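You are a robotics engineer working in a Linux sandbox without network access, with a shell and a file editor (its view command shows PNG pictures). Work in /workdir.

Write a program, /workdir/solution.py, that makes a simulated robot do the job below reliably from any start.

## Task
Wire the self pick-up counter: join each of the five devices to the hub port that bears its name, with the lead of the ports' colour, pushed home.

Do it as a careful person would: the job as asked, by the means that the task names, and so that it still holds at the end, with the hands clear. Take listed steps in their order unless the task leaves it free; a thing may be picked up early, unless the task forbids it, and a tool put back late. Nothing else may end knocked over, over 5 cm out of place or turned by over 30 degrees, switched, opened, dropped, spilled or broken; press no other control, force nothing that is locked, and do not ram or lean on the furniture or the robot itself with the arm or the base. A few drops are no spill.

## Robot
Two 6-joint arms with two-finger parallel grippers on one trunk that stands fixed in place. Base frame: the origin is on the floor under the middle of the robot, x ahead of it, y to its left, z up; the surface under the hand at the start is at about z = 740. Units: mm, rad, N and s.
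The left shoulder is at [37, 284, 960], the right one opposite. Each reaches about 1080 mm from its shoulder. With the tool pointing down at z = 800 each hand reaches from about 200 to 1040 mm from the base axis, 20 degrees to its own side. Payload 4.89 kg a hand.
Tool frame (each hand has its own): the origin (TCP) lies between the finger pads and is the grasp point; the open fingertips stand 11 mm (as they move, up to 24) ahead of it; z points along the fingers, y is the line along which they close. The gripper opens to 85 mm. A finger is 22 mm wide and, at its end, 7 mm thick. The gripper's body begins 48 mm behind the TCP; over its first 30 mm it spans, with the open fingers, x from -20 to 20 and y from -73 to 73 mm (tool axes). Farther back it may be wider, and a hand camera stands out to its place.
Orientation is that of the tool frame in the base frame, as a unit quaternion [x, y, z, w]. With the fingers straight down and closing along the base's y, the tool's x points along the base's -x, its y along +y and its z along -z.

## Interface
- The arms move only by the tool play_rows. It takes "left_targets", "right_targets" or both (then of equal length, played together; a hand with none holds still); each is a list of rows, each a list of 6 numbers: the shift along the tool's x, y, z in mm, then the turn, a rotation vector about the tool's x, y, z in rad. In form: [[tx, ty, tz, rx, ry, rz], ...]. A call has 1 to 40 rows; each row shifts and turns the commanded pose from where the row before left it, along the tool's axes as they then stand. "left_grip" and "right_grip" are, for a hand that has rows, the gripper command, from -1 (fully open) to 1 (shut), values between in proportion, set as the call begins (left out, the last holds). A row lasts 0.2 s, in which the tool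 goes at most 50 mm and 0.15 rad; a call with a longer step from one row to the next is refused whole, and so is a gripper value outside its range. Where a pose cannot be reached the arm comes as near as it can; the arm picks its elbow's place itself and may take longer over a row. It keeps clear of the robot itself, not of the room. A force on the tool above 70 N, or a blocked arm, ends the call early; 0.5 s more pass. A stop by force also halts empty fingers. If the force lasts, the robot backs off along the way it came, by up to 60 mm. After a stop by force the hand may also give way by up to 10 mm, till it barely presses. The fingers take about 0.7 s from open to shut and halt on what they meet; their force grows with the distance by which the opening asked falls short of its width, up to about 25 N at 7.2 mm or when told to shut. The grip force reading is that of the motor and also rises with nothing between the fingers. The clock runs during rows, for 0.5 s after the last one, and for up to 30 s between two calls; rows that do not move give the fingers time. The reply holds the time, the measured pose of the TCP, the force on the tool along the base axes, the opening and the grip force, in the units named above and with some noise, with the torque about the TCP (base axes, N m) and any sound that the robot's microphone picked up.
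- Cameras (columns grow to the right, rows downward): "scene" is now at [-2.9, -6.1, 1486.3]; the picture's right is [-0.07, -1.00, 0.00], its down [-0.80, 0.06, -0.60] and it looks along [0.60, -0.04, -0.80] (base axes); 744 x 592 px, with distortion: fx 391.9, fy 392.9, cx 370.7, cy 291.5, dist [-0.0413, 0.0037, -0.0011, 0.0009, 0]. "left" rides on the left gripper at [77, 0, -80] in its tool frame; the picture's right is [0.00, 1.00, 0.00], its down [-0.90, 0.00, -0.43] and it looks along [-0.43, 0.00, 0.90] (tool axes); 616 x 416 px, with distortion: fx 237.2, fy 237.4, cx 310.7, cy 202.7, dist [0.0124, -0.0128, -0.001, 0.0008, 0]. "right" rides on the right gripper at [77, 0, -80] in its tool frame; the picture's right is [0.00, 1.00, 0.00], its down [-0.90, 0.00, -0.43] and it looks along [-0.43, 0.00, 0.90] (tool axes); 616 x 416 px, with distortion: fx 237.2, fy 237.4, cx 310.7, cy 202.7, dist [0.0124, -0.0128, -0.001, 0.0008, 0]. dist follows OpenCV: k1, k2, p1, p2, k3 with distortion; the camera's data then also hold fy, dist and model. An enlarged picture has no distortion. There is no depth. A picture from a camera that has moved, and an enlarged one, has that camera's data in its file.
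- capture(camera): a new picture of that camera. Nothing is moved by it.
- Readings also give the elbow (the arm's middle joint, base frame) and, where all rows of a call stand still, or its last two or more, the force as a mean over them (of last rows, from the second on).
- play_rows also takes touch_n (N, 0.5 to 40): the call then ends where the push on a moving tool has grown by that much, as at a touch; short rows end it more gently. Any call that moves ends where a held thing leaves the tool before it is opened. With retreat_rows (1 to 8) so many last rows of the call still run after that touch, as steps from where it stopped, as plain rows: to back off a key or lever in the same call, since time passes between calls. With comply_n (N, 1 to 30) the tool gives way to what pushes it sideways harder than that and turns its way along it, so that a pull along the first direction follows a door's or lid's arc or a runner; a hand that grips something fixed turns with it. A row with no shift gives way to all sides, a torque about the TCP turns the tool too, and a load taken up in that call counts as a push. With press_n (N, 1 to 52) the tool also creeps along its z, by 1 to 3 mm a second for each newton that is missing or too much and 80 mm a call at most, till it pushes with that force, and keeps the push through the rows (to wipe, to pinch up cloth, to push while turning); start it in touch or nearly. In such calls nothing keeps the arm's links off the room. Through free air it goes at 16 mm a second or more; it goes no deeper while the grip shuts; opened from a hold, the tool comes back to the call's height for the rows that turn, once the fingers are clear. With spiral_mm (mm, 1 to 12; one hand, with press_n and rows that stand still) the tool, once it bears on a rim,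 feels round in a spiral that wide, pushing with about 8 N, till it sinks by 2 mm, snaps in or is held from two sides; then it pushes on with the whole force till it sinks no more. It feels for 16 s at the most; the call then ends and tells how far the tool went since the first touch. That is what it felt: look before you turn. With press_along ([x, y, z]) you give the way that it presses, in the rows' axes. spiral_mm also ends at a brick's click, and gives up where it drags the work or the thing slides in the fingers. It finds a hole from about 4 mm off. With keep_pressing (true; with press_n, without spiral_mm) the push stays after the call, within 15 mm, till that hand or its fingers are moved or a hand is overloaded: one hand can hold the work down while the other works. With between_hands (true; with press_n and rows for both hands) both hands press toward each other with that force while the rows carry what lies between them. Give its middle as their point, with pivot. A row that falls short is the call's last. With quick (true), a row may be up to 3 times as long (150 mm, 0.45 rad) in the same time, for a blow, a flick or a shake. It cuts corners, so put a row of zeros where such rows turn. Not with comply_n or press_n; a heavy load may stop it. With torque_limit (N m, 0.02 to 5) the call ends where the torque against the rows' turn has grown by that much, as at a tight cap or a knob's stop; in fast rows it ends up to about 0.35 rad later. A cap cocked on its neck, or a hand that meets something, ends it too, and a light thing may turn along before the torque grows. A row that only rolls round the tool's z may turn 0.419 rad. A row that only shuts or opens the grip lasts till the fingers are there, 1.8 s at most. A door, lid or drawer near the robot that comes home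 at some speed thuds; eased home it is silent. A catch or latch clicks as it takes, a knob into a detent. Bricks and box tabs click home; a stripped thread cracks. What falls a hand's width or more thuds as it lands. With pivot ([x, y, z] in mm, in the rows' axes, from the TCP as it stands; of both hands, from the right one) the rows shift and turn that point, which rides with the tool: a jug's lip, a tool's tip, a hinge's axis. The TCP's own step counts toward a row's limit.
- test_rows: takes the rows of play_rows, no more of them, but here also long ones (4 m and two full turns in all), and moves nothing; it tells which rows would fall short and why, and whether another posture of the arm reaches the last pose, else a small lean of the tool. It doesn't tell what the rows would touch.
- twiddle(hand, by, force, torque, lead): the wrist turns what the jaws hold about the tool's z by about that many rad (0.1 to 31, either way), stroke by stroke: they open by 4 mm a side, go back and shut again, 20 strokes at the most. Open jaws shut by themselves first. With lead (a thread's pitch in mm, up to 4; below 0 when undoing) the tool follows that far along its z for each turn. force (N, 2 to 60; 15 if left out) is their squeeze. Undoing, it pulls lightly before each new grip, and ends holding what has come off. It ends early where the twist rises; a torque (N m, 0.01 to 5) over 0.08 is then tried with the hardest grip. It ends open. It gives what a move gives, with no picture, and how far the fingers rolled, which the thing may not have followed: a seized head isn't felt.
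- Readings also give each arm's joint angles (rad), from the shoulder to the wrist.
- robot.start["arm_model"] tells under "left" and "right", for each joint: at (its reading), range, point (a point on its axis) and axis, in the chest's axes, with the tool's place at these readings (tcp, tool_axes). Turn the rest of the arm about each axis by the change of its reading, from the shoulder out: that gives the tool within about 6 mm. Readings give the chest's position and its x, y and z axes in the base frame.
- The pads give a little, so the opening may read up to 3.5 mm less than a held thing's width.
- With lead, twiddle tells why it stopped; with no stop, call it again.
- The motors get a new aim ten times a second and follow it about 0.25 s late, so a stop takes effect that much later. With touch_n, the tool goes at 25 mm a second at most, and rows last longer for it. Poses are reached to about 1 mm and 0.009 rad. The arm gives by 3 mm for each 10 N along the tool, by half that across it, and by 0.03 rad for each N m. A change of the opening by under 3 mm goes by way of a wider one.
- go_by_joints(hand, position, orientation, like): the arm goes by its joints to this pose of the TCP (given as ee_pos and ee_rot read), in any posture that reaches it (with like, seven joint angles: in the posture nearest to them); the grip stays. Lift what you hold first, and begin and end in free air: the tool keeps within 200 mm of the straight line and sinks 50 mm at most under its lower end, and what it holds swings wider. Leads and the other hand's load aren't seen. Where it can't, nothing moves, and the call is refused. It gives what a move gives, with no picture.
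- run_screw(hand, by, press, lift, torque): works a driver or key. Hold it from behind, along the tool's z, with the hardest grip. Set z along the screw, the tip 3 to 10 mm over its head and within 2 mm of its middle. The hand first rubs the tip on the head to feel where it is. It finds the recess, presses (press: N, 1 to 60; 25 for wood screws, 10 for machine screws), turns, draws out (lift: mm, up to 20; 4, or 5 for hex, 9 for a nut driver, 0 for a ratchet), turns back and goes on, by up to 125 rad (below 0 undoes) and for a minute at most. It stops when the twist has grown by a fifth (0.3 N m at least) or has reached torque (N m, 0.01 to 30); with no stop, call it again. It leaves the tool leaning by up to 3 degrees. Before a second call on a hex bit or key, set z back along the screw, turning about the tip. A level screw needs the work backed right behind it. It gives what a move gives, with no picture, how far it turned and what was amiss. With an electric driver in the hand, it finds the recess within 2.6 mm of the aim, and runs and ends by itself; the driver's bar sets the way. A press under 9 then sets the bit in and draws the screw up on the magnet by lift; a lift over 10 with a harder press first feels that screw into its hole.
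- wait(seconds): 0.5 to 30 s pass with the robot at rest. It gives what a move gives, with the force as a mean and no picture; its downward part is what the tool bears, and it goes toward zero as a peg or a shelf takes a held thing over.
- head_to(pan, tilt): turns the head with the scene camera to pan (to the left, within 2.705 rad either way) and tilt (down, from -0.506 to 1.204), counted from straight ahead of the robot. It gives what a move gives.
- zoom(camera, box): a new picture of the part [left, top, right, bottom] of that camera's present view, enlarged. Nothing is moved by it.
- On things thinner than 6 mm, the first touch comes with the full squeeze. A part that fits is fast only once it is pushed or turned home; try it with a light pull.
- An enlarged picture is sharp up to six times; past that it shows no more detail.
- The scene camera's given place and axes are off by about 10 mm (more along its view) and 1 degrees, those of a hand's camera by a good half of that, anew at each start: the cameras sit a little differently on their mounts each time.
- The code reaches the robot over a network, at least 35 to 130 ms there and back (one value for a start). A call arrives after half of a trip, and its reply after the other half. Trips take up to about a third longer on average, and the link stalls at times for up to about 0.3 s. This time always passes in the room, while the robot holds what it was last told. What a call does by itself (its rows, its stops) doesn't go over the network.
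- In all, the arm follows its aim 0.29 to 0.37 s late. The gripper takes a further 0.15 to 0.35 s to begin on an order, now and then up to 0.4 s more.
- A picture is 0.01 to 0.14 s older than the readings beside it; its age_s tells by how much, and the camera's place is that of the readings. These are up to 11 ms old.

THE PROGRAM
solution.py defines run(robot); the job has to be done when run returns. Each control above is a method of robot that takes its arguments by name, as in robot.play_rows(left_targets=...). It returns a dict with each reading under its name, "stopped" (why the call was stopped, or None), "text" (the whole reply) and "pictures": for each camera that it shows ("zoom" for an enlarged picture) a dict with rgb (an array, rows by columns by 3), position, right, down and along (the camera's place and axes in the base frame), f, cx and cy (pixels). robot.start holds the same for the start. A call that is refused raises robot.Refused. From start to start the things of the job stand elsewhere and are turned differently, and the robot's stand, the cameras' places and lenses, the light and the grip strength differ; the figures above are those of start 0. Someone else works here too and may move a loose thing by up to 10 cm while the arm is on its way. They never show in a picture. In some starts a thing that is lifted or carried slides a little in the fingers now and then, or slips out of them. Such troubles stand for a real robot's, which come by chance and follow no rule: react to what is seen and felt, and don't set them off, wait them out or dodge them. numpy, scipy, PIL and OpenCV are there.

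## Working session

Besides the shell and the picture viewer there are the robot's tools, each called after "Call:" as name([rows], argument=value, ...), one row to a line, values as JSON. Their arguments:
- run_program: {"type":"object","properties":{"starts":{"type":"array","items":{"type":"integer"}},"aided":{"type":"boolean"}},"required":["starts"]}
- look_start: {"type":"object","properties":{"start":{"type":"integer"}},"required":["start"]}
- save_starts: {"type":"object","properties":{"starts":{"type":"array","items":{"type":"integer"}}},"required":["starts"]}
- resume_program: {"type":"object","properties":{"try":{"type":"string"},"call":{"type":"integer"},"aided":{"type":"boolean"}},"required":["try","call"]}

Start 0 reads:
clock: 0.0
left_ee_pos: [587.9, 194.9, 1080.0]
left_ee_rot: [0.0, 1.0, 0.0, 0.0]
left_force: [-0.8, 0.1, -0.2]
left_wrist_torque: [0.01, 0.03, -0.01]
left_opening: 85.1
left_grip_force: 0.1
left_joint angles: [0.168, 0.166, 0.0, 1.552, 1.717, 1.571, 0.168]
left_elbow: [126.8, 399.8, 1378.7]
right_ee_pos: [529.5, -272.6, 1064.7]
right_ee_rot: [0.0, 1.0, 0.0, 0.0]
right_force: [0.4, 0.6, 0.4]
right_wrist_torque: [-0.02, 0.02, -0.02]
right_opening: 85.2
right_grip_force: 0.0
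right_joint angles: [0.028, -0.024, 0.0, 1.798, 1.772, 1.571, 0.028]
right_elbow: [48.6, -412.6, 1383.6]
chest position: [-0.0, 0.1, 960.0]
chest axes: [[1.0, 0.0, 0.0], [0.0, 1.0, 0.0], [0.0, 0.0, 1.0]]
head pan, tilt: [-0.073, 0.923]
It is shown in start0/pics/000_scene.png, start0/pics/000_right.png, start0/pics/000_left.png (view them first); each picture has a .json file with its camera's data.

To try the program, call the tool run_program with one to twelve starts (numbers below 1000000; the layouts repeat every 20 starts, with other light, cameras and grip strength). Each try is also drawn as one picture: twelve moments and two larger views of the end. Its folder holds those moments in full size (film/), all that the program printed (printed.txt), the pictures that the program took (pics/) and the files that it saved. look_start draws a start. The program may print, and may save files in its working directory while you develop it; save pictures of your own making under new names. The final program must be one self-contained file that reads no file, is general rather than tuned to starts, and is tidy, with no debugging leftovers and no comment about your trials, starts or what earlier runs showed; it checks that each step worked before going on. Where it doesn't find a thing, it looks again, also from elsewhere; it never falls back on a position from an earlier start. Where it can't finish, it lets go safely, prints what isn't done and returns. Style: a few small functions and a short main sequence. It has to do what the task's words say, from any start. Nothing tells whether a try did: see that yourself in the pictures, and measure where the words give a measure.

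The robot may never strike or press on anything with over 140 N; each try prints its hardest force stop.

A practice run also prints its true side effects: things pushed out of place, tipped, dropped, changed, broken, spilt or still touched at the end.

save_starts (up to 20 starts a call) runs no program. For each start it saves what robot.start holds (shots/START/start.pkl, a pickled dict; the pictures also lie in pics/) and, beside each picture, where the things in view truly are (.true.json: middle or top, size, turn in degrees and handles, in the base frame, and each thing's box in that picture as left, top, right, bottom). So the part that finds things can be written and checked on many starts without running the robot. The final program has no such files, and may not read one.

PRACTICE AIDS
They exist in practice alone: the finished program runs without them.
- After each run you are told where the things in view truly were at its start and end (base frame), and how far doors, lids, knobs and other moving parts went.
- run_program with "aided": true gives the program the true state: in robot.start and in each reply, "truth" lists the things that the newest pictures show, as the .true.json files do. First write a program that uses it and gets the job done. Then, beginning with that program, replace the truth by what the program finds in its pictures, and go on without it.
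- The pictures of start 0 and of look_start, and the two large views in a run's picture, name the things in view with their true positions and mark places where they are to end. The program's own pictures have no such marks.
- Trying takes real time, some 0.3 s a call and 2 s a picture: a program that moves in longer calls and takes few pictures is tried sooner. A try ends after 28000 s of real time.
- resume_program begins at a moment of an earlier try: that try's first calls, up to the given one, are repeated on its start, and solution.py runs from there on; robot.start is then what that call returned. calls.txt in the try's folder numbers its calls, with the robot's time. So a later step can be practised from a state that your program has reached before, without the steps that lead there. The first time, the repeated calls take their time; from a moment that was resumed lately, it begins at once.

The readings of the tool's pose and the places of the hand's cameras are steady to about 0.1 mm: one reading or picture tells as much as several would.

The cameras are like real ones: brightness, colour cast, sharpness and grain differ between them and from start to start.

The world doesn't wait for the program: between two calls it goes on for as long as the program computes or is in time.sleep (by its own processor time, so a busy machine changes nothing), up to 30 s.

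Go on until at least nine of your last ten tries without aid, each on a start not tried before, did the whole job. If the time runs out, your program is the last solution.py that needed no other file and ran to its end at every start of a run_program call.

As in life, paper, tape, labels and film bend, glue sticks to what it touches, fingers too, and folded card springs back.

```bash
cd /workdir; ls -laR . | head -50; cat start0/pics/*.json; nproc; free -g; python3 -c "import cv2, scipy, numpy; print(cv2.__version__, scipy.__version__, numpy.__version__)"; pip list 2>/dev/null
```

```text
.:
total 16
drwxr-xr-x  4 agent agent 4096 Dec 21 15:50 .
drwxr-xr-x 22 root  root  4096 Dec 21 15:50 ..
drwxr-xr-x  2 agent agent 4096 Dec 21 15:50 pics
drwxr-xr-x  3 agent agent 4096 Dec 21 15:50 start0

./pics:
total 8
drwxr-xr-x 2 agent agent 4096 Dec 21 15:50 .
drwxr-xr-x 4 agent agent 4096 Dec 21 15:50 ..

./start0:
total 12
drwxr-xr-x 3 agent agent 4096 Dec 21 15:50 .
drwxr-xr-x 4 agent agent 4096 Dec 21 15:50 ..
drwxr-xr-x 2 agent agent 4096 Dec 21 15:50 pics

./start0/pics:
total 1132
drwxr-xr-x 2 agent agent   4096 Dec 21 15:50 .
drwxr-xr-x 3 agent agent   4096 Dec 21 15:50 ..
-rw-r--r-- 1 agent agent    270 Jan  1  1970 000_left.json
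-rw-r--r-- 1 agent agent 305325 Jan  1  1970 000_left.png
-rw-r--r-- 1 agent agent    272 Jan  1  1970 000_right.json
-rw-r--r-- 1 agent agent 311007 Jan  1  1970 000_right.png
-rw-r--r-- 1 agent agent    272 Jan  1  1970 000_scene.json
-rw-r--r-- 1 agent agent 517364 Jan  1  1970 000_scene.png
{"position": [510.2, 194.6, 1160.3], "right": [-0.0013, 1.0, 0.001], "down": [0.9025, 0.0007, 0.4307], "along": [0.4307, 0.0014, -0.9025], "f": 237.2, "cx": 310.7, "cy": 202.7, "fy": 237.4, "dist": [0.0124, -0.0128, -0.001, 0.0008, 0], "model": "radial", "age_s": 0.039}{"position": [451.4, -272.0, 1144.9], "right": [-0.0013, 1.0, 0.0011], "down": [0.9025, 0.0007, 0.4307], "along": [0.4307, 0.0015, -0.9025], "f": 237.2, "cx": 310.7, "cy": 202.7, "fy": 237.4, "dist": [0.0124, -0.0128, -0.001, 0.0008, 0], "model": "radial", "age_s": 0.022}{"position": [-2.9, -6.1, 1486.3], "right": [-0.074, -0.9973, 0.0], "down": [-0.7952, 0.059, -0.6035], "along": [0.6019, -0.0446, -0.7973], "f": 391.9, "cx": 370.7, "cy": 291.5, "fy": 392.9, "dist": [-0.0413, 0.0037, -0.0011, 0.0009, 0], "model": "radial", "age_s": 0.032}2
               total        used        free      shared  buff/cache   available
Mem:               3           0           3           0           0           3
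Swap:              0           0           0
4.12.0 1.16.1 2.3.5
```

View /workdir/start0/pics/000_scene.png

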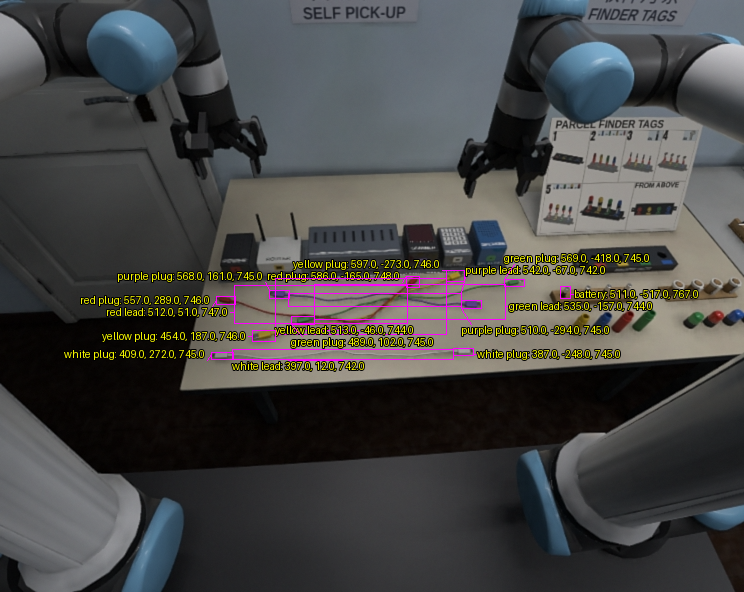

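View /workdir/start0/pics/000_right.png

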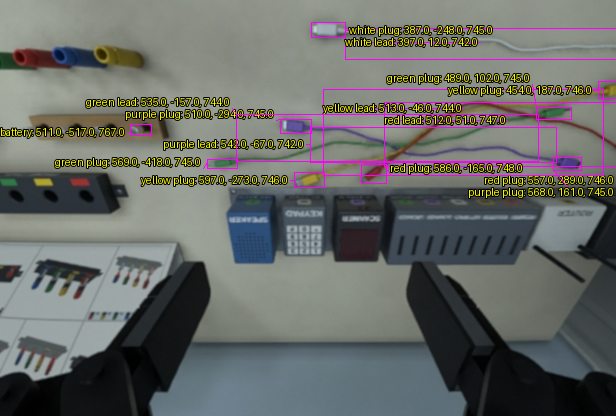

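View /workdir/start0/pics/000_left.png

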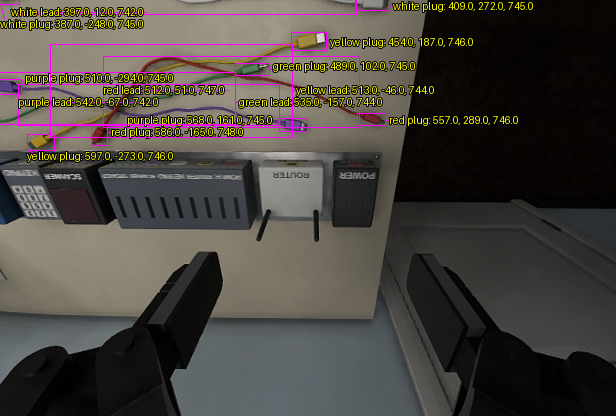

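Call:
save_starts(starts=[0,1,2,3,4,5,6,7,8,9,10,11,12,13,14,15,16,17,18,19])

```text
shots/0: start.pkl, pics/000_scene.true.json, pics/000_right.true.json, pics/000_left.true.json
shots/1: start.pkl, pics/000_scene.true.json, pics/000_right.true.json, pics/000_left.true.json
shots/2: start.pkl, pics/000_scene.true.json, pics/000_right.true.json, pics/000_left.true.json
shots/3: start.pkl, pics/000_scene.true.json, pics/000_right.true.json, pics/000_left.true.json
shots/4: start.pkl, pics/000_scene.true.json, pics/000_right.true.json, pics/000_left.true.json
shots/5: start.pkl, pics/000_scene.true.json, pics/000_right.true.json, pics/000_left.true.json
shots/6: start.pkl, pics/000_scene.true.json, pics/000_right.true.json, pics/000_left.true.json
shots/7: start.pkl, pics/000_scene.true.json, pics/000_right.true.json, pics/000_left.true.json
shots/8: start.pkl, pics/000_scene.true.json, pics/000_right.true.json, pics/000_left.true.json
shots/9: start.pkl, pics/000_scene.true.json, pics/000_right.true.json, pics/000_left.true.json
shots/10: start.pkl, pics/000_scene.true.json, pics/000_right.true.json, pics/000_left.true.json
shots/11: start.pkl, pics/000_scene.true.json, pics/000_right.true.json, pics/000_left.true.json
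shots/12: start.pkl, pics/000_scene.true.json, pics/000_right.true.json, pics/000_left.true.json
shots/13: start.pkl, pics/000_scene.true.json, pics/000_right.true.json, pics/000_left.true.json
shots/14: start.pkl, pics/000_scene.true.json, pics/000_right.true.json, pics/000_left.true.json
shots/15: start.pkl, pics/000_scene.true.json, pics/000_right.true.json, pics/000_left.true.json
shots/16: start.pkl, pics/000_scene.true.json, pics/000_right.true.json, pics/000_left.true.json
shots/17: start.pkl, pics/000_scene.true.json, pics/000_right.true.json, pics/000_left.true.json
shots/18: start.pkl, pics/000_scene.true.json, pics/000_right.true.json, pics/000_left.true.json
shots/19: start.pkl, pics/000_scene.true.json, pics/000_right.true.json, pics/000_left.true.json
```

Call:
look_start(start=1)

```text
clock: 0.0
left_ee_pos: [615.7, 389.7, 1072.0]
left_ee_rot: [0.0, 1.0, 0.0, 0.0]
left_force: [-1.0, -1.1, 0.4]
left_wrist_torque: [0.03, 0.0, -0.02]
left_opening: 85.4
left_grip_force: 0.1
left_joint angles: [-0.188, 0.127, 0.0, 1.616, 1.744, 1.571, -0.188]
left_elbow: [112.7, 424.4, 1382.3]
right_ee_pos: [616.7, -157.1, 1074.5]
right_ee_rot: [0.0, 1.0, 0.0, 0.0]
right_force: [0.8, -0.3, 0.1]
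right_wrist_torque: [0.0, 0.0, -0.02]
right_opening: 85.3
right_grip_force: 0.1
right_joint angles: [0.222, 0.269, 0.0, 1.44, 1.707, 1.571, 0.222]
right_elbow: [168.0, -387.2, 1369.0]
chest position: [0.2, -0.2, 960.0]
chest axes: [[1.0, 0.0, 0.0], [0.0, 1.0, 0.0], [0.0, 0.0, 1.0]]
head pan, tilt: [0.145, 1.033]
pictures: runs/002_start1/pics/000_scene.png, runs/002_start1/pics/000_right.png, runs/002_start1/pics/000_left.png
```

```bash
cd /workdir; ls shots/0 shots/0/pics; cat shots/0/pics/000_scene.true.json; echo; python3 -c "
import pickle
d=pickle.load(open('shots/0/start.pkl','rb'))
for k,v in d.items():
    if k=='pictures':
        for c,p in v.items(): print(c,{a:(b.shape if hasattr(b,'shape') and a=='rgb' else b) for a,b in p.items()})
    else: print(k,':',v)
"
```

```text
shots/0:
pics
start.pkl

shots/0/pics:
000_left.json
000_left.png
000_left.true.json
000_right.json
000_right.png
000_right.true.json
000_scene.json
000_scene.png
000_scene.true.json
{"time_s": 0.0, "things": [{"name": "red lead", "centre": [512.0, 51.0, 747.0], "corners": [[551.0, 268.0, 746.0], [572.0, -149.0, 750.0], [572.0, -149.0, 750.0], [551.0, 268.0, 746.0]], "top_z": 752.0, "box": [234, 285, 407, 323]}, {"name": "red plug", "centre": [557.0, 289.0, 746.0], "size": [12.0, 12.0, 48.0], "yaw": -16.0, "tilt": 90, "foot_top_z": [740.0, 752.0], "box": [216, 296, 235, 304]}, {"name": "red plug", "centre": [586.0, -165.0, 748.0], "size": [12.0, 12.0, 48.0], "yaw": -138.0, "tilt": 84, "foot_top_z": [739.0, 756.0], "box": [406, 276, 419, 287]}, {"name": "purple lead", "centre": [542.0, -67.0, 742.0], "corners": [[512.0, -273.0, 745.0], [512.0, -273.0, 745.0], [565.0, 140.0, 745.0], [565.0, 140.0, 745.0]], "top_z": 745.0, "box": [288, 293, 461, 306]}, {"name": "purple plug", "centre": [568.0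, 161.0, 745.0], "size": [17.0, 10.0, 47.0], "yaw": -9.0, "tilt": 90, "foot_top_z": [740.0, 750.0], "box": [269, 290, 289, 298]}, {"name": "purple plug", "centre": [510.0, -294.0, 745.0], "size": [17.0, 10.0, 47.0], "yaw": 173.0, "tilt": 90, "foot_top_z": [740.0, 750.0], "box": [461, 300, 481, 308]}, {"name": "yellow lead", "centre": [513.0, -46.0, 744.0], "corners": [[458.0, 164.0, 747.0], [589.0, -251.0, 747.0], [589.0, -251.0, 747.0], [458.0, 164.0, 747.0]], "top_z": 747.0, "box": [275, 278, 446, 334]}, {"name": "yellow plug", "centre": [454.0, 187.0, 746.0], "size": [15.0, 13.0, 51.0], "yaw": 11.0, "tilt": 90, "foot_top_z": [740.0, 753.0], "box": [252, 330, 275, 341]}, {"name": "yellow plug", "centre": [597.0, -273.0, 746.0], "size": [15.0, 13.0, 51.0], "yaw": -160.0, "tilt": 90, "foot_top_z": [740.0, 753.0], "box": [446, 270, 464, 281]}, {"name": "green lead", "centre": [535.0, -157.0, 744.0], "corners": [[493.0, 79.0, 745.0], [565.0, -394.0, 745.0], [565.0, -394.0, 745.0], [493.0, 79.0, 745.0]], "top_z": 748.0, "box": [314, 284, 505, 319]}, {"name": "green plug", "centre": [489.0, 102.0, 745.0], "size": [11.0, 11.0, 52.0], "yaw": 12.0, "tilt": 90, "foot_top_z": [740.0, 751.0], "box": [291, 316, 314, 324]}, {"name": "green plug", "centre": [569.0, -418.0, 745.0], "size": [11.0, 11.0, 52.0], "yaw": -171.0, "tilt": 90, "foot_top_z": [740.0, 751.0], "box": [504, 279, 524, 286]}, {"name": "white lead", "centre": [397.0, 12.0, 742.0], "corners": [[388.0, -228.0, 745.0], [388.0, -228.0, 745.0], [408.0, 252.0, 745.0], [408.0, 252.0, 745.0]], "top_z": 745.0, "box": [232, 349, 453, 359]}, {"name": "white plug", "centre": [409.0, 272.0, 745.0], "size": [14.0, 10.0, 44.0], "yaw": -2.0, "tilt": 90, "foot_top_z": [740.0, 750.0], "box": [211, 352, 233, 359]}, {"name": "white plug",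 "centre": [387.0, -248.0, 745.0], "size": [14.0, 10.0, 44.0], "yaw": 178.0, "tilt": 90, "foot_top_z": [740.0, 750.0], "box": [453, 348, 473, 355]}, {"name": "battery", "centre": [511.0, -517.0, 767.0], "size": [10.0, 10.0, 44.0], "yaw": -90.0, "tilt": 0, "foot_top_z": [745.0, 789.0], "box": [560, 286, 570, 298]}]}
stopped : None
text : clock: 0.0
left_ee_pos: [587.9, 194.9, 1080.0]
left_ee_rot: [0.0, 1.0, 0.0, 0.0]
left_force: [-0.8, 0.1, -0.2]
left_wrist_torque: [0.01, 0.03, -0.01]
left_opening: 85.1
left_grip_force: 0.1
left_joint angles: [0.168, 0.166, 0.0, 1.552, 1.717, 1.571, 0.168]
left_elbow: [126.8, 399.8, 1378.7]
right_ee_pos: [529.5, -272.6, 1064.7]
right_ee_rot: [0.0, 1.0, 0.0, 0.0]
right_force: [0.4, 0.6, 0.4]
right_wrist_torque: [-0.02, 0.02, -0.02]
right_opening: 85.2
right_grip_force: 0.0
right_joint angles: [0.028, -0.024, 0.0, 1.798, 1.772, 1.571, 0.028]
right_elbow: [48.6, -412.6, 1383.6]
chest position: [-0.0, 0.1, 960.0]
chest axes: [[1.0, 0.0, 0.0], [0.0, 1.0, 0.0], [0.0, 0.0, 1.0]]
head pan, tilt: [-0.073, 0.923]
clock : 0.0
left_ee_pos : [587.9, 194.9, 1080.0]
left_ee_rot : [0.0, 1.0, 0.0, 0.0]
left_force : [-0.8, 0.1, -0.2]
left_wrist_torque : [0.01, 0.03, -0.01]
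left_opening : 85.1
left_grip_force : 0.1
left_joint angles : [0.168, 0.166, 0.0, 1.552, 1.717, 1.571, 0.168]
left_elbow : [126.8, 399.8, 1378.7]
right_ee_pos : [529.5, -272.6, 1064.7]
right_ee_rot : [0.0, 1.0, 0.0, 0.0]
right_force : [0.4, 0.6, 0.4]
right_wrist_torque : [-0.02, 0.02, -0.02]
right_opening : 85.2
right_grip_force : 0.0
right_joint angles : [0.028, -0.024, 0.0, 1.798, 1.772, 1.571, 0.028]
right_elbow : [48.6, -412.6, 1383.6]
chest position : [-0.0, 0.1, 960.0]
chest axes : [[1.0, 0.0, 0.0], [0.0, 1.0, 0.0], [0.0, 0.0, 1.0]]
head pan, tilt : [-0.073, 0.923]
scene {'position': array([  -2.9,   -6.1, 1486.3]), 'right': array([-0.074 , -0.9973,  0.    ]), 'down': array([-0.7952,  0.059 , -0.6035]), 'along': array([ 0.6019, -0.0446, -0.7973]), 'f': 391.9, 'cx': 370.7, 'cy': 291.5, 'fy': 392.9, 'dist': array([-0.0413,  0.0037, -0.0011,  0.0009,  0.    ]), 'model': 'radial', 'age_s': 0.032, 'rgb': (592, 744, 3)}
right {'position': array([ 451.4, -272. , 1144.9]), 'right': array([-0.0013,  1.    ,  0.0011]), 'down': array([9.025e-01, 7.000e-04, 4.307e-01]), 'along': array([ 0.4307,  0.0015, -0.9025]), 'f': 237.2, 'cx': 310.7, 'cy': 202.7, 'fy': 237.4, 'dist': array([ 0.0124, -0.0128, -0.001 ,  0.0008,  0.    ]), 'model': 'radial', 'age_s': 0.022, 'rgb': (416, 616, 3)}
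left {'position': array([ 510.2,  194.6, 1160.3]), 'right': array([-0.0013,  1.    ,  0.001 ]), 'down': array([9.025e-01, 7.000e-04, 4.307e-01]), 'along': array([ 0.4307,  0.0014, -0.9025]), 'f': 237.2, 'cx': 310.7, 'cy': 202.7, 'fy': 237.4, 'dist': array([ 0.0124, -0.0128, -0.001 ,  0.0008,  0.    ]), 'model': 'radial', 'age_s': 0.039, 'rgb': (416, 616, 3)}
arm_model : {'left': {'at': [0.16755, 0.16616, 0.0, 1.55142, 1.71758, 1.5708, 0.16755], 'range': [[-2.96706, 2.96706], [-1.65806, 1.95477], [0.0, 0.0], [0.03491, 2.86234], [-1.15192, 4.76475], [-2.96706, 2.96706], [-3.05433, 3.05433]], 'point': [[60.0, 420.0, 0.0], [37.0, 283.9, 0.0], [37.0, 283.9, 0.0], [128.1, 401.4, 419.1], [510.5, 336.7, 361.8], [489.3, 211.5, 361.8], [587.9, 194.8, 261.8]], 'axis': [[0.0, 0.0, -1.0], [0.1668, 0.986, 0.0], [0.0, 0.0, 0.0], [0.1668, 0.986, 0.0], [-0.1668, -0.986, 0.0], [0.986, -0.1668, 0.0001], [-0.0001, 0.0001, 1.0]], 'slides': [False, False, False, False, False, False, False], 'tcp': [587.9, 194.8, 119.8], 'tool_axes': [[-1.0, 0.0, -0.0001], [0.0, 1.0, -0.0001], [0.0001, -0.0001, -1.0]]}, 'right': {'at': [0.0281, -0.02513, 0.0, 1.79699, 1.77186, 1.5708, 0.0281], 'range': [[-2.96706, 2.96706], [-1.65806, 1.95477], [0.0, 0.0], [0.03491, 2.86234], [-1.15192, 4.76475], [-2.96706, 2.96706], [-3.05433, 3.05433]], 'point': [[60.0, -420.0, 0.0], [56.1, -282.1, 0.0], [56.1, -282.1, 0.0], [49.1, -413.3, 424.9], [433.1, -402.5, 346.6], [429.5, -275.5, 346.6], [529.5, -272.7, 246.6]], 'axis': [[0.0, 0.0, 1.0], [-0.0282, 0.9996, 0.0], [0.0, 0.0, 0.0], [-0.0282, 0.9996, 0.0], [0.0282, -0.9996, 0.0], [-0.9996, -0.0282, -0.0001], [0.0001, 0.0, -1.0]], 'slides': [False, False, False, False, False, False, False], 'tcp': [529.5, -272.7, 104.5], 'tool_axes': [[-1.0, 0.0, -0.0001], [0.0, 1.0, 0.0],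 [0.0001, 0.0, -1.0]]}}
```

```bash
cd /workdir; mkdir -p tmp; python3 -c "
import pickle, numpy as np, cv2
ims=[]
for s in range(20):
    d=pickle.load(open(f'shots/{s}/start.pkl','rb'))
    im=np.array(d['pictures']['scene']['rgb'])[:,:,::-1].copy()
    cv2.putText(im,str(s),(10,40),0,1.3,(0,255,255),2)
    ims.append(im)
for k in range(0,20,4):
    cv2.imwrite(f'tmp/scene{k}.png',np.vstack([np.hstack(ims[k:k+2]),np.hstack(ims[k+2:k+4])]))
"
```

```text
(no output)
```

View /workdir/tmp/scene0.png

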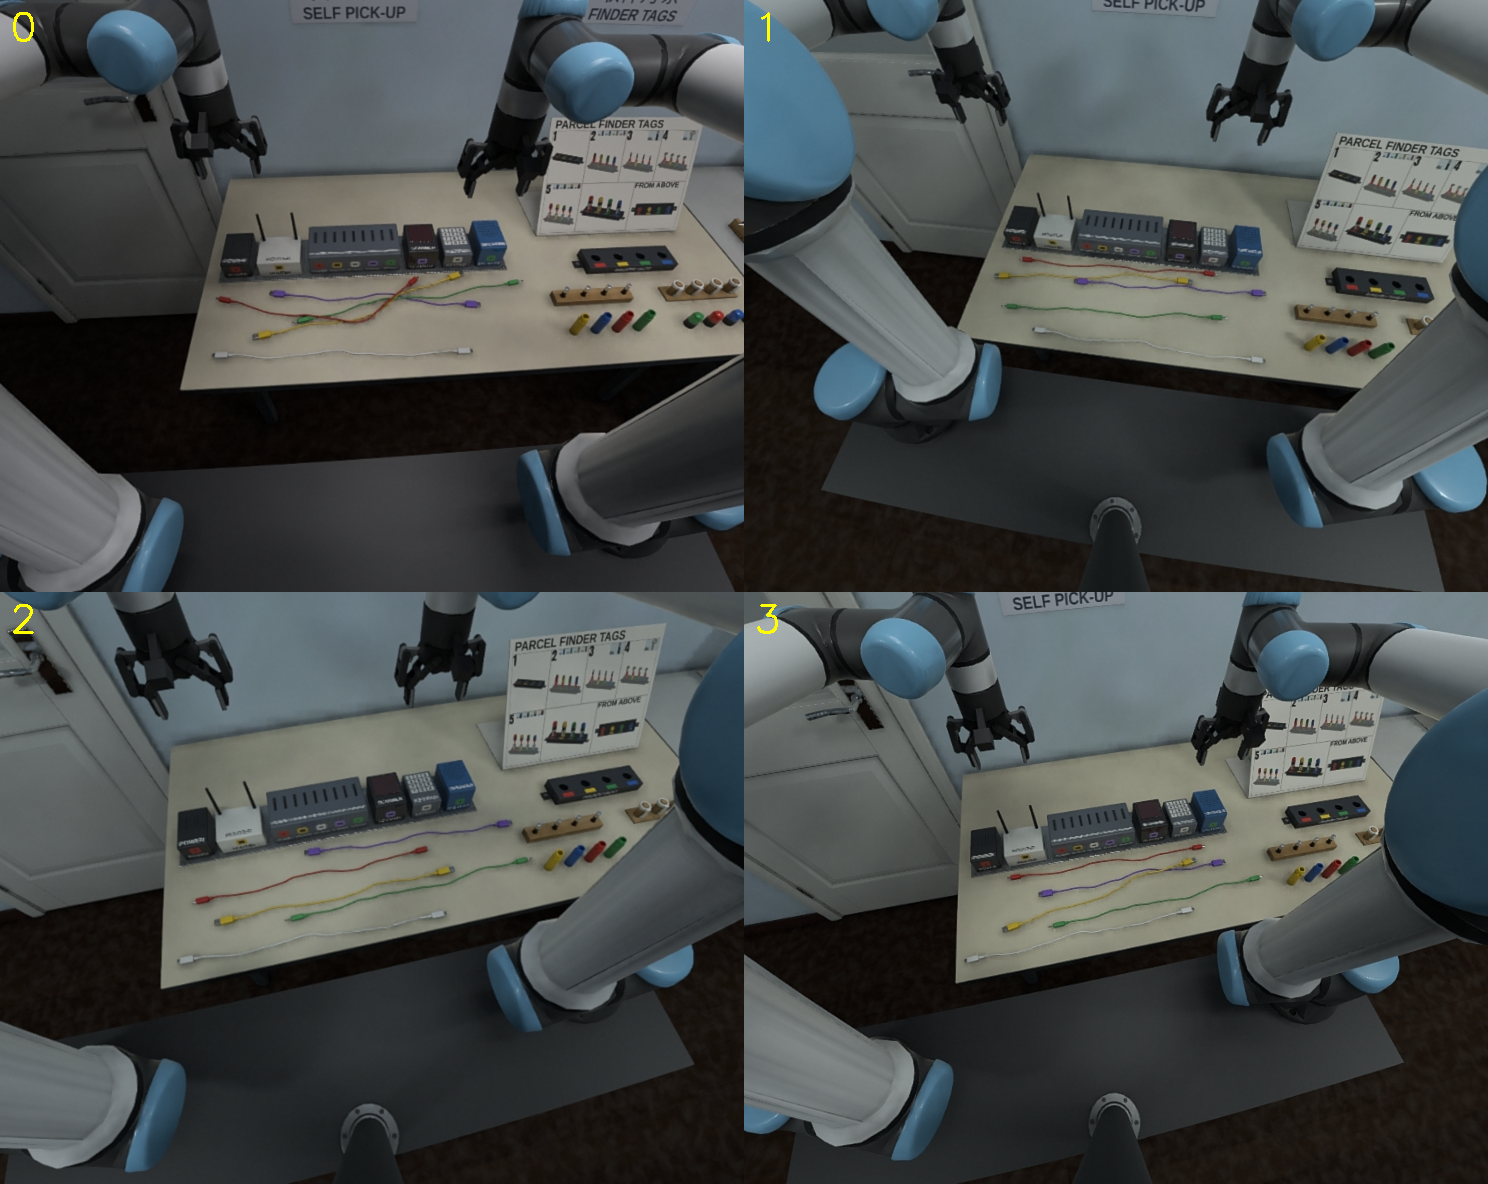

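```bash
cd /workdir; python3 -c "
import pickle, numpy as np, cv2, json
ims=[]
for s in range(20):
    d=pickle.load(open(f'shots/{s}/start.pkl','rb'))
    im=np.array(d['pictures']['scene']['rgb'])[:,:,::-1].copy()
    t=json.load(open(f'shots/{s}/pics/000_scene.true.json'))['things']
    b=np.array([x['box'] for x in t if 'plug' in x['name']])
    cx=(b[:,0].min()+b[:,2].max())//2; cy=(b[:,1].min()+b[:,3].max())//2-25
    im=cv2.getRectSubPix(im,(400,220),(float(cx),float(cy)))
    im=cv2.resize(im,None,fx=2,fy=2,interpolation=cv2.INTER_CUBIC)
    cv2.putText(im,str(s),(10,40),0,1.3,(0,255,255),2)
    ims.append(im)
    print(s, [(x['name'][0],[int(v) for v in x['centre']],x['yaw'],x['tilt']) for x in t if 'plug' in x['name']], set(x['name'] for x in t if 'plug' not in x['name'] and 'lead' not in x['name']))
for k in (4,12):
    cv2.imwrite(f'tmp/scene{k}.png',np.vstack([np.hstack(ims[k+2*j:k+2*j+2]) for j in range(4)]))
"
```

```text
0 [('r', [557, 289, 746], -16.0, 90), ('r', [586, -165, 748], -138.0, 84), ('p', [568, 161, 745], -9.0, 90), ('p', [510, -294, 745], 173.0, 90), ('y', [454, 187, 746], 11.0, 90), ('y', [597, -273, 746], -160.0, 90), ('g', [489, 102, 745], 12.0, 90), ('g', [569, -418, 745], -171.0, 90), ('w', [409, 272, 745], -2.0, 90), ('w', [387, -248, 745], 178.0, 90)] {'battery'}
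1 [('r', [480, 327, 746], 1.0, 90), ('r', [501, -177, 746], 178.0, 90), ('p', [431, 160, 745], 4.0, 90), ('p', [457, -303, 745], -177.0, 90), ('y', [419, 376, 746], 7.0, 90), ('y', [467, -107, 746], 179.0, 90), ('g', [331, 329, 745], 4.0, 90), ('g', [371, -197, 745], -176.0, 90), ('w', [277, 235, 745], -1.0, 90), ('w', [271, -285, 745], 179.0, 90)] set()
2 [('r', [412, 261, 746], 2.0, 90), ('r', [430, -242, 746], -178.0, 90), ('p', [483, 2, 745], -3.0, 90), ('p', [459, -460, 745], 177.0, 90), ('y', [351, 211, 746], 1.0, 90), ('y', [363, -275, 746], -179.0, 90), ('g', [325, 65, 745], 3.0, 90), ('g', [350, -462, 745], -177.0, 90), ('w', [282, 293, 745], -2.0, 90), ('w', [264, -227, 745], 178.0, 90)] {'battery'}
3 [('r', [488, 146, 746], -1.0, 90), ('r', [480, -358, 746], 179.0, 90), ('p', [422, 68, 745], -1.0, 90), ('p', [419, -393, 745], 179.0, 90), ('y', [345, 161, 746], 11.0, 90), ('y', [437, -316, 747], -173.0, 88), ('g', [328, 52, 745], 2.0, 90), ('g', [351, -475, 745], -178.0, 90), ('w', [283, 256, 745], 2.0, 90), ('w', [299, -264, 745], -178.0, 90)] {'battery'}
4 [('r', [438, 225, 746], 0.0, 90), ('r', [454, -258, 746], -158.0, 90), ('p', [402, 67, 745], -11.0, 88), ('p', [437, -382, 745], 177.0, 90), ('y', [426, 294, 746], -6.0, 90), ('y', [377, -190, 746], 174.0, 90), ('g', [397, 156, 745], -8.0, 90), ('g', [319, -366, 745], 172.0, 90), ('w', [297, 286, 745], 0.0, 90), ('w', [296, -235, 745], 180.0, 90)] {'battery'}
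5 [('r', [603, 199, 746], 5.0, 90), ('r', [560, -284, 746], -162.0, 90), ('p', [577, 78, 745], 0.0, 90), ('p', [582, -384, 745], -179.0, 90), ('y', [522, 276, 746], -1.0, 90), ('y', [510, -211, 746], 179.0, 90), ('g', [467, 251, 745], -6.0, 90), ('g', [411, -274, 745], 174.0, 90), ('w', [558, 217, 745], -4.0, 90), ('w', [526, -303, 745], 176.0, 90)] {'battery'}
6 [('r', [576, 296, 746], 3.0, 90), ('r', [592, -203, 746], 172.0, 90), ('p', [638, 103, 745], -1.0, 90), ('p', [629, -360, 745], 179.0, 90), ('y', [514, 203, 746], 17.0, 90), ('y', [581, -277, 746], -178.0, 90), ('g', [475, 163, 745], -7.0, 90), ('g', [415, -361, 745], 173.0, 90), ('w', [449, 270, 745], -3.0, 90), ('w', [419, -250, 745], 177.0, 90)] {'battery'}
7 [('r', [398, 425, 746], 1.0, 90), ('r', [410, -78, 746], -179.0, 90), ('p', [375, 223, 745], 2.0, 90), ('p', [394, -239, 745], -178.0, 90), ('y', [341, 405, 746], -4.0, 90), ('y', [306, -80, 746], 176.0, 90), ('g', [404, 217, 746], -23.0, 88), ('g', [331, -298, 745], -180.0, 90), ('w', [245, -99, 745], -178.0, 90)] {'battery'}
8 [('r', [531, 237, 746], -7.0, 90), ('r', [472, -258, 746], 178.0, 90), ('p', [469, 182, 745], 5.0, 90), ('p', [530, -272, 745], -179.0, 90), ('y', [403, 187, 746], -1.0, 90), ('y', [386, -298, 747], 168.0, 89), ('g', [368, 72, 745], 8.0, 90), ('g', [443, -451, 745], -172.0, 90), ('w', [326, 227, 745], -1.0, 90), ('w', [320, -294, 745], 179.0, 90)] {'battery'}
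9 [('r', [524, 299, 746], 7.0, 90), ('r', [588, -200, 746], -173.0, 90), ('p', [519, 109, 745], -6.0, 90), ('p', [470, -352, 745], 174.0, 90), ('y', [432, 339, 746], 6.0, 90), ('y', [481, -145, 746], -174.0, 90), ('g', [434, 199, 745], 10.0, 90), ('g', [389, -314, 745], -179.0, 90), ('w', [378, 266, 745], 6.0, 90), ('w', [452, -248, 745], -172.0, 90)] {'battery'}
10 [('r', [396, 271, 746], 1.0, 90), ('r', [405, -233, 746], -179.0, 90), ('p', [370, 98, 745], -5.0, 90), ('p', [327, -363, 745], 175.0, 90), ('y', [429, 147, 746], -3.0, 90), ('y', [408, -339, 746], 178.0, 90), ('g', [267, 227, 745], -1.0, 90), ('g', [259, -301, 745], 179.0, 90), ('w', [258, 302, 745], -1.0, 90), ('w', [246, -218, 745], 179.0, 90)] set()
11 [('r', [422, 305, 746], 7.0, 90), ('r', [486, -194, 746], -173.0, 90), ('p', [407, 99, 745], 3.0, 90), ('p', [433, -363, 745], -177.0, 90), ('y', [328, 219, 746], -11.0, 90), ('y', [375, -257, 746], 177.0, 90), ('g', [401, 187, 745], -10.0, 90), ('g', [313, -332, 745], 171.0, 90), ('w', [274, 263, 745], 2.0, 90), ('w', [289, -257, 745], -178.0, 90)] {'battery'}
12 [('r', [473, 365, 746], 2.0, 90), ('r', [491, -138, 746], -178.0, 90), ('p', [461, 274, 745], 0.0, 90), ('p', [460, -189, 745], 180.0, 90), ('y', [428, 381, 746], -3.0, 90), ('y', [399, -106, 746], 177.0, 90), ('g', [368, 257, 746], -18.0, 88), ('g', [365, -262, 745], 179.0, 90), ('w', [370, 365, 745], -2.0, 90), ('w', [357, -147, 747], -168.0, 89)] {'battery'}
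13 [('r', [541, 298, 746], 3.0, 90), ('r', [561, -206, 746], 179.0, 89), ('p', [527, 100, 745], 8.0, 90), ('p', [589, -358, 745], -172.0, 90), ('y', [495, 217, 746], 1.0, 90), ('y', [460, -267, 746], 176.0, 90), ('g', [484, 126, 746], 10.0, 88), ('g', [538, -400, 745], -174.0, 90), ('w', [415, 310, 745], -1.0, 90), ('w', [409, -210, 745], 179.0, 90)] {'battery'}
14 [('r', [537, 394, 746], -5.0, 90), ('r', [496, -108, 746], 175.0, 90), ('p', [451, 252, 747], 5.0, 92), ('p', [499, -209, 745], -174.0, 90), ('y', [476, 455, 746], -9.0, 90), ('y', [403, -26, 746], 177.0, 90), ('g', [397, 325, 745], -3.0, 90), ('g', [361, -198, 745], 178.0, 90), ('w', [321, 359, 745], 10.0, 90), ('w', [419, -150, 745], -167.0, 90)] {'battery'}
15 [('r', [437, 400, 746], 5.0, 90), ('r', [478, -102, 746], -175.0, 90), ('p', [394, 197, 745], 6.0, 90), ('p', [442, -263, 745], -174.0, 90), ('y', [329, 403, 746], 5.0, 90), ('y', [373, -82, 746], -175.0, 90), ('g', [418, 334, 745], 5.0, 90), ('g', [461, -192, 745], -175.0, 90), ('w', [281, 383, 745], -1.0, 90), ('w', [268, -137, 745], 179.0, 90)] {'battery'}
16 [('r', [349, 359, 746], 6.0, 90), ('r', [399, -142, 746], -174.0, 90), ('p', [435, 142, 745], -4.0, 90), ('p', [399, -319, 745], 176.0, 90), ('y', [344, 210, 746], -5.0, 90), ('y', [309, -261, 746], 154.0, 90), ('g', [363, 143, 745], -10.0, 90), ('g', [251, -371, 745], 165.0, 90), ('w', [248, 312, 745], -2.0, 90), ('w', [229, -208, 745], 178.0, 90)] {'battery'}
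17 [('r', [480, 232, 746], 11.0, 90), ('r', [516, -271, 746], -176.0, 90), ('p', [437, 91, 745], -2.0, 90), ('p', [417, -372, 745], 178.0, 90), ('y', [433, 231, 746], 6.0, 90), ('y', [481, -254, 747], -173.0, 89), ('g', [469, 78, 745], 3.0, 90), ('g', [478, -446, 745], 179.0, 90), ('w', [338, 228, 745], 1.0, 90), ('w', [347, -292, 745], -179.0, 90)] {'battery'}
18 [('r', [628, 370, 746], -6.0, 90), ('r', [592, -128, 746], 179.0, 88), ('p', [642, 234, 745], -2.0, 90), ('p', [548, -212, 745], 170.0, 90), ('y', [515, 392, 746], 0.0, 90), ('y', [514, -95, 746], 180.0, 90), ('g', [497, 190, 745], 1.0, 90), ('g', [507, -338, 745], -179.0, 90), ('w', [417, 341, 745], 2.0, 90), ('w', [433, -179, 745], -178.0, 90)] {'battery'}
19 [('r', [404, 405, 746], 8.0, 90), ('r', [476, -94, 746], -172.0, 90), ('p', [396, 206, 745], -5.0, 90), ('p', [363, -255, 745], 175.0, 90), ('y', [401, 296, 746], 11.0, 90), ('y', [452, -189, 746], -173.0, 90), ('g', [311, 182, 745], 4.0, 90), ('g', [351, -345, 745], -173.0, 90), ('w', [278, 400, 745], -1.0, 90), ('w', [274, -120, 745], 179.0, 90)] {'battery'}
```

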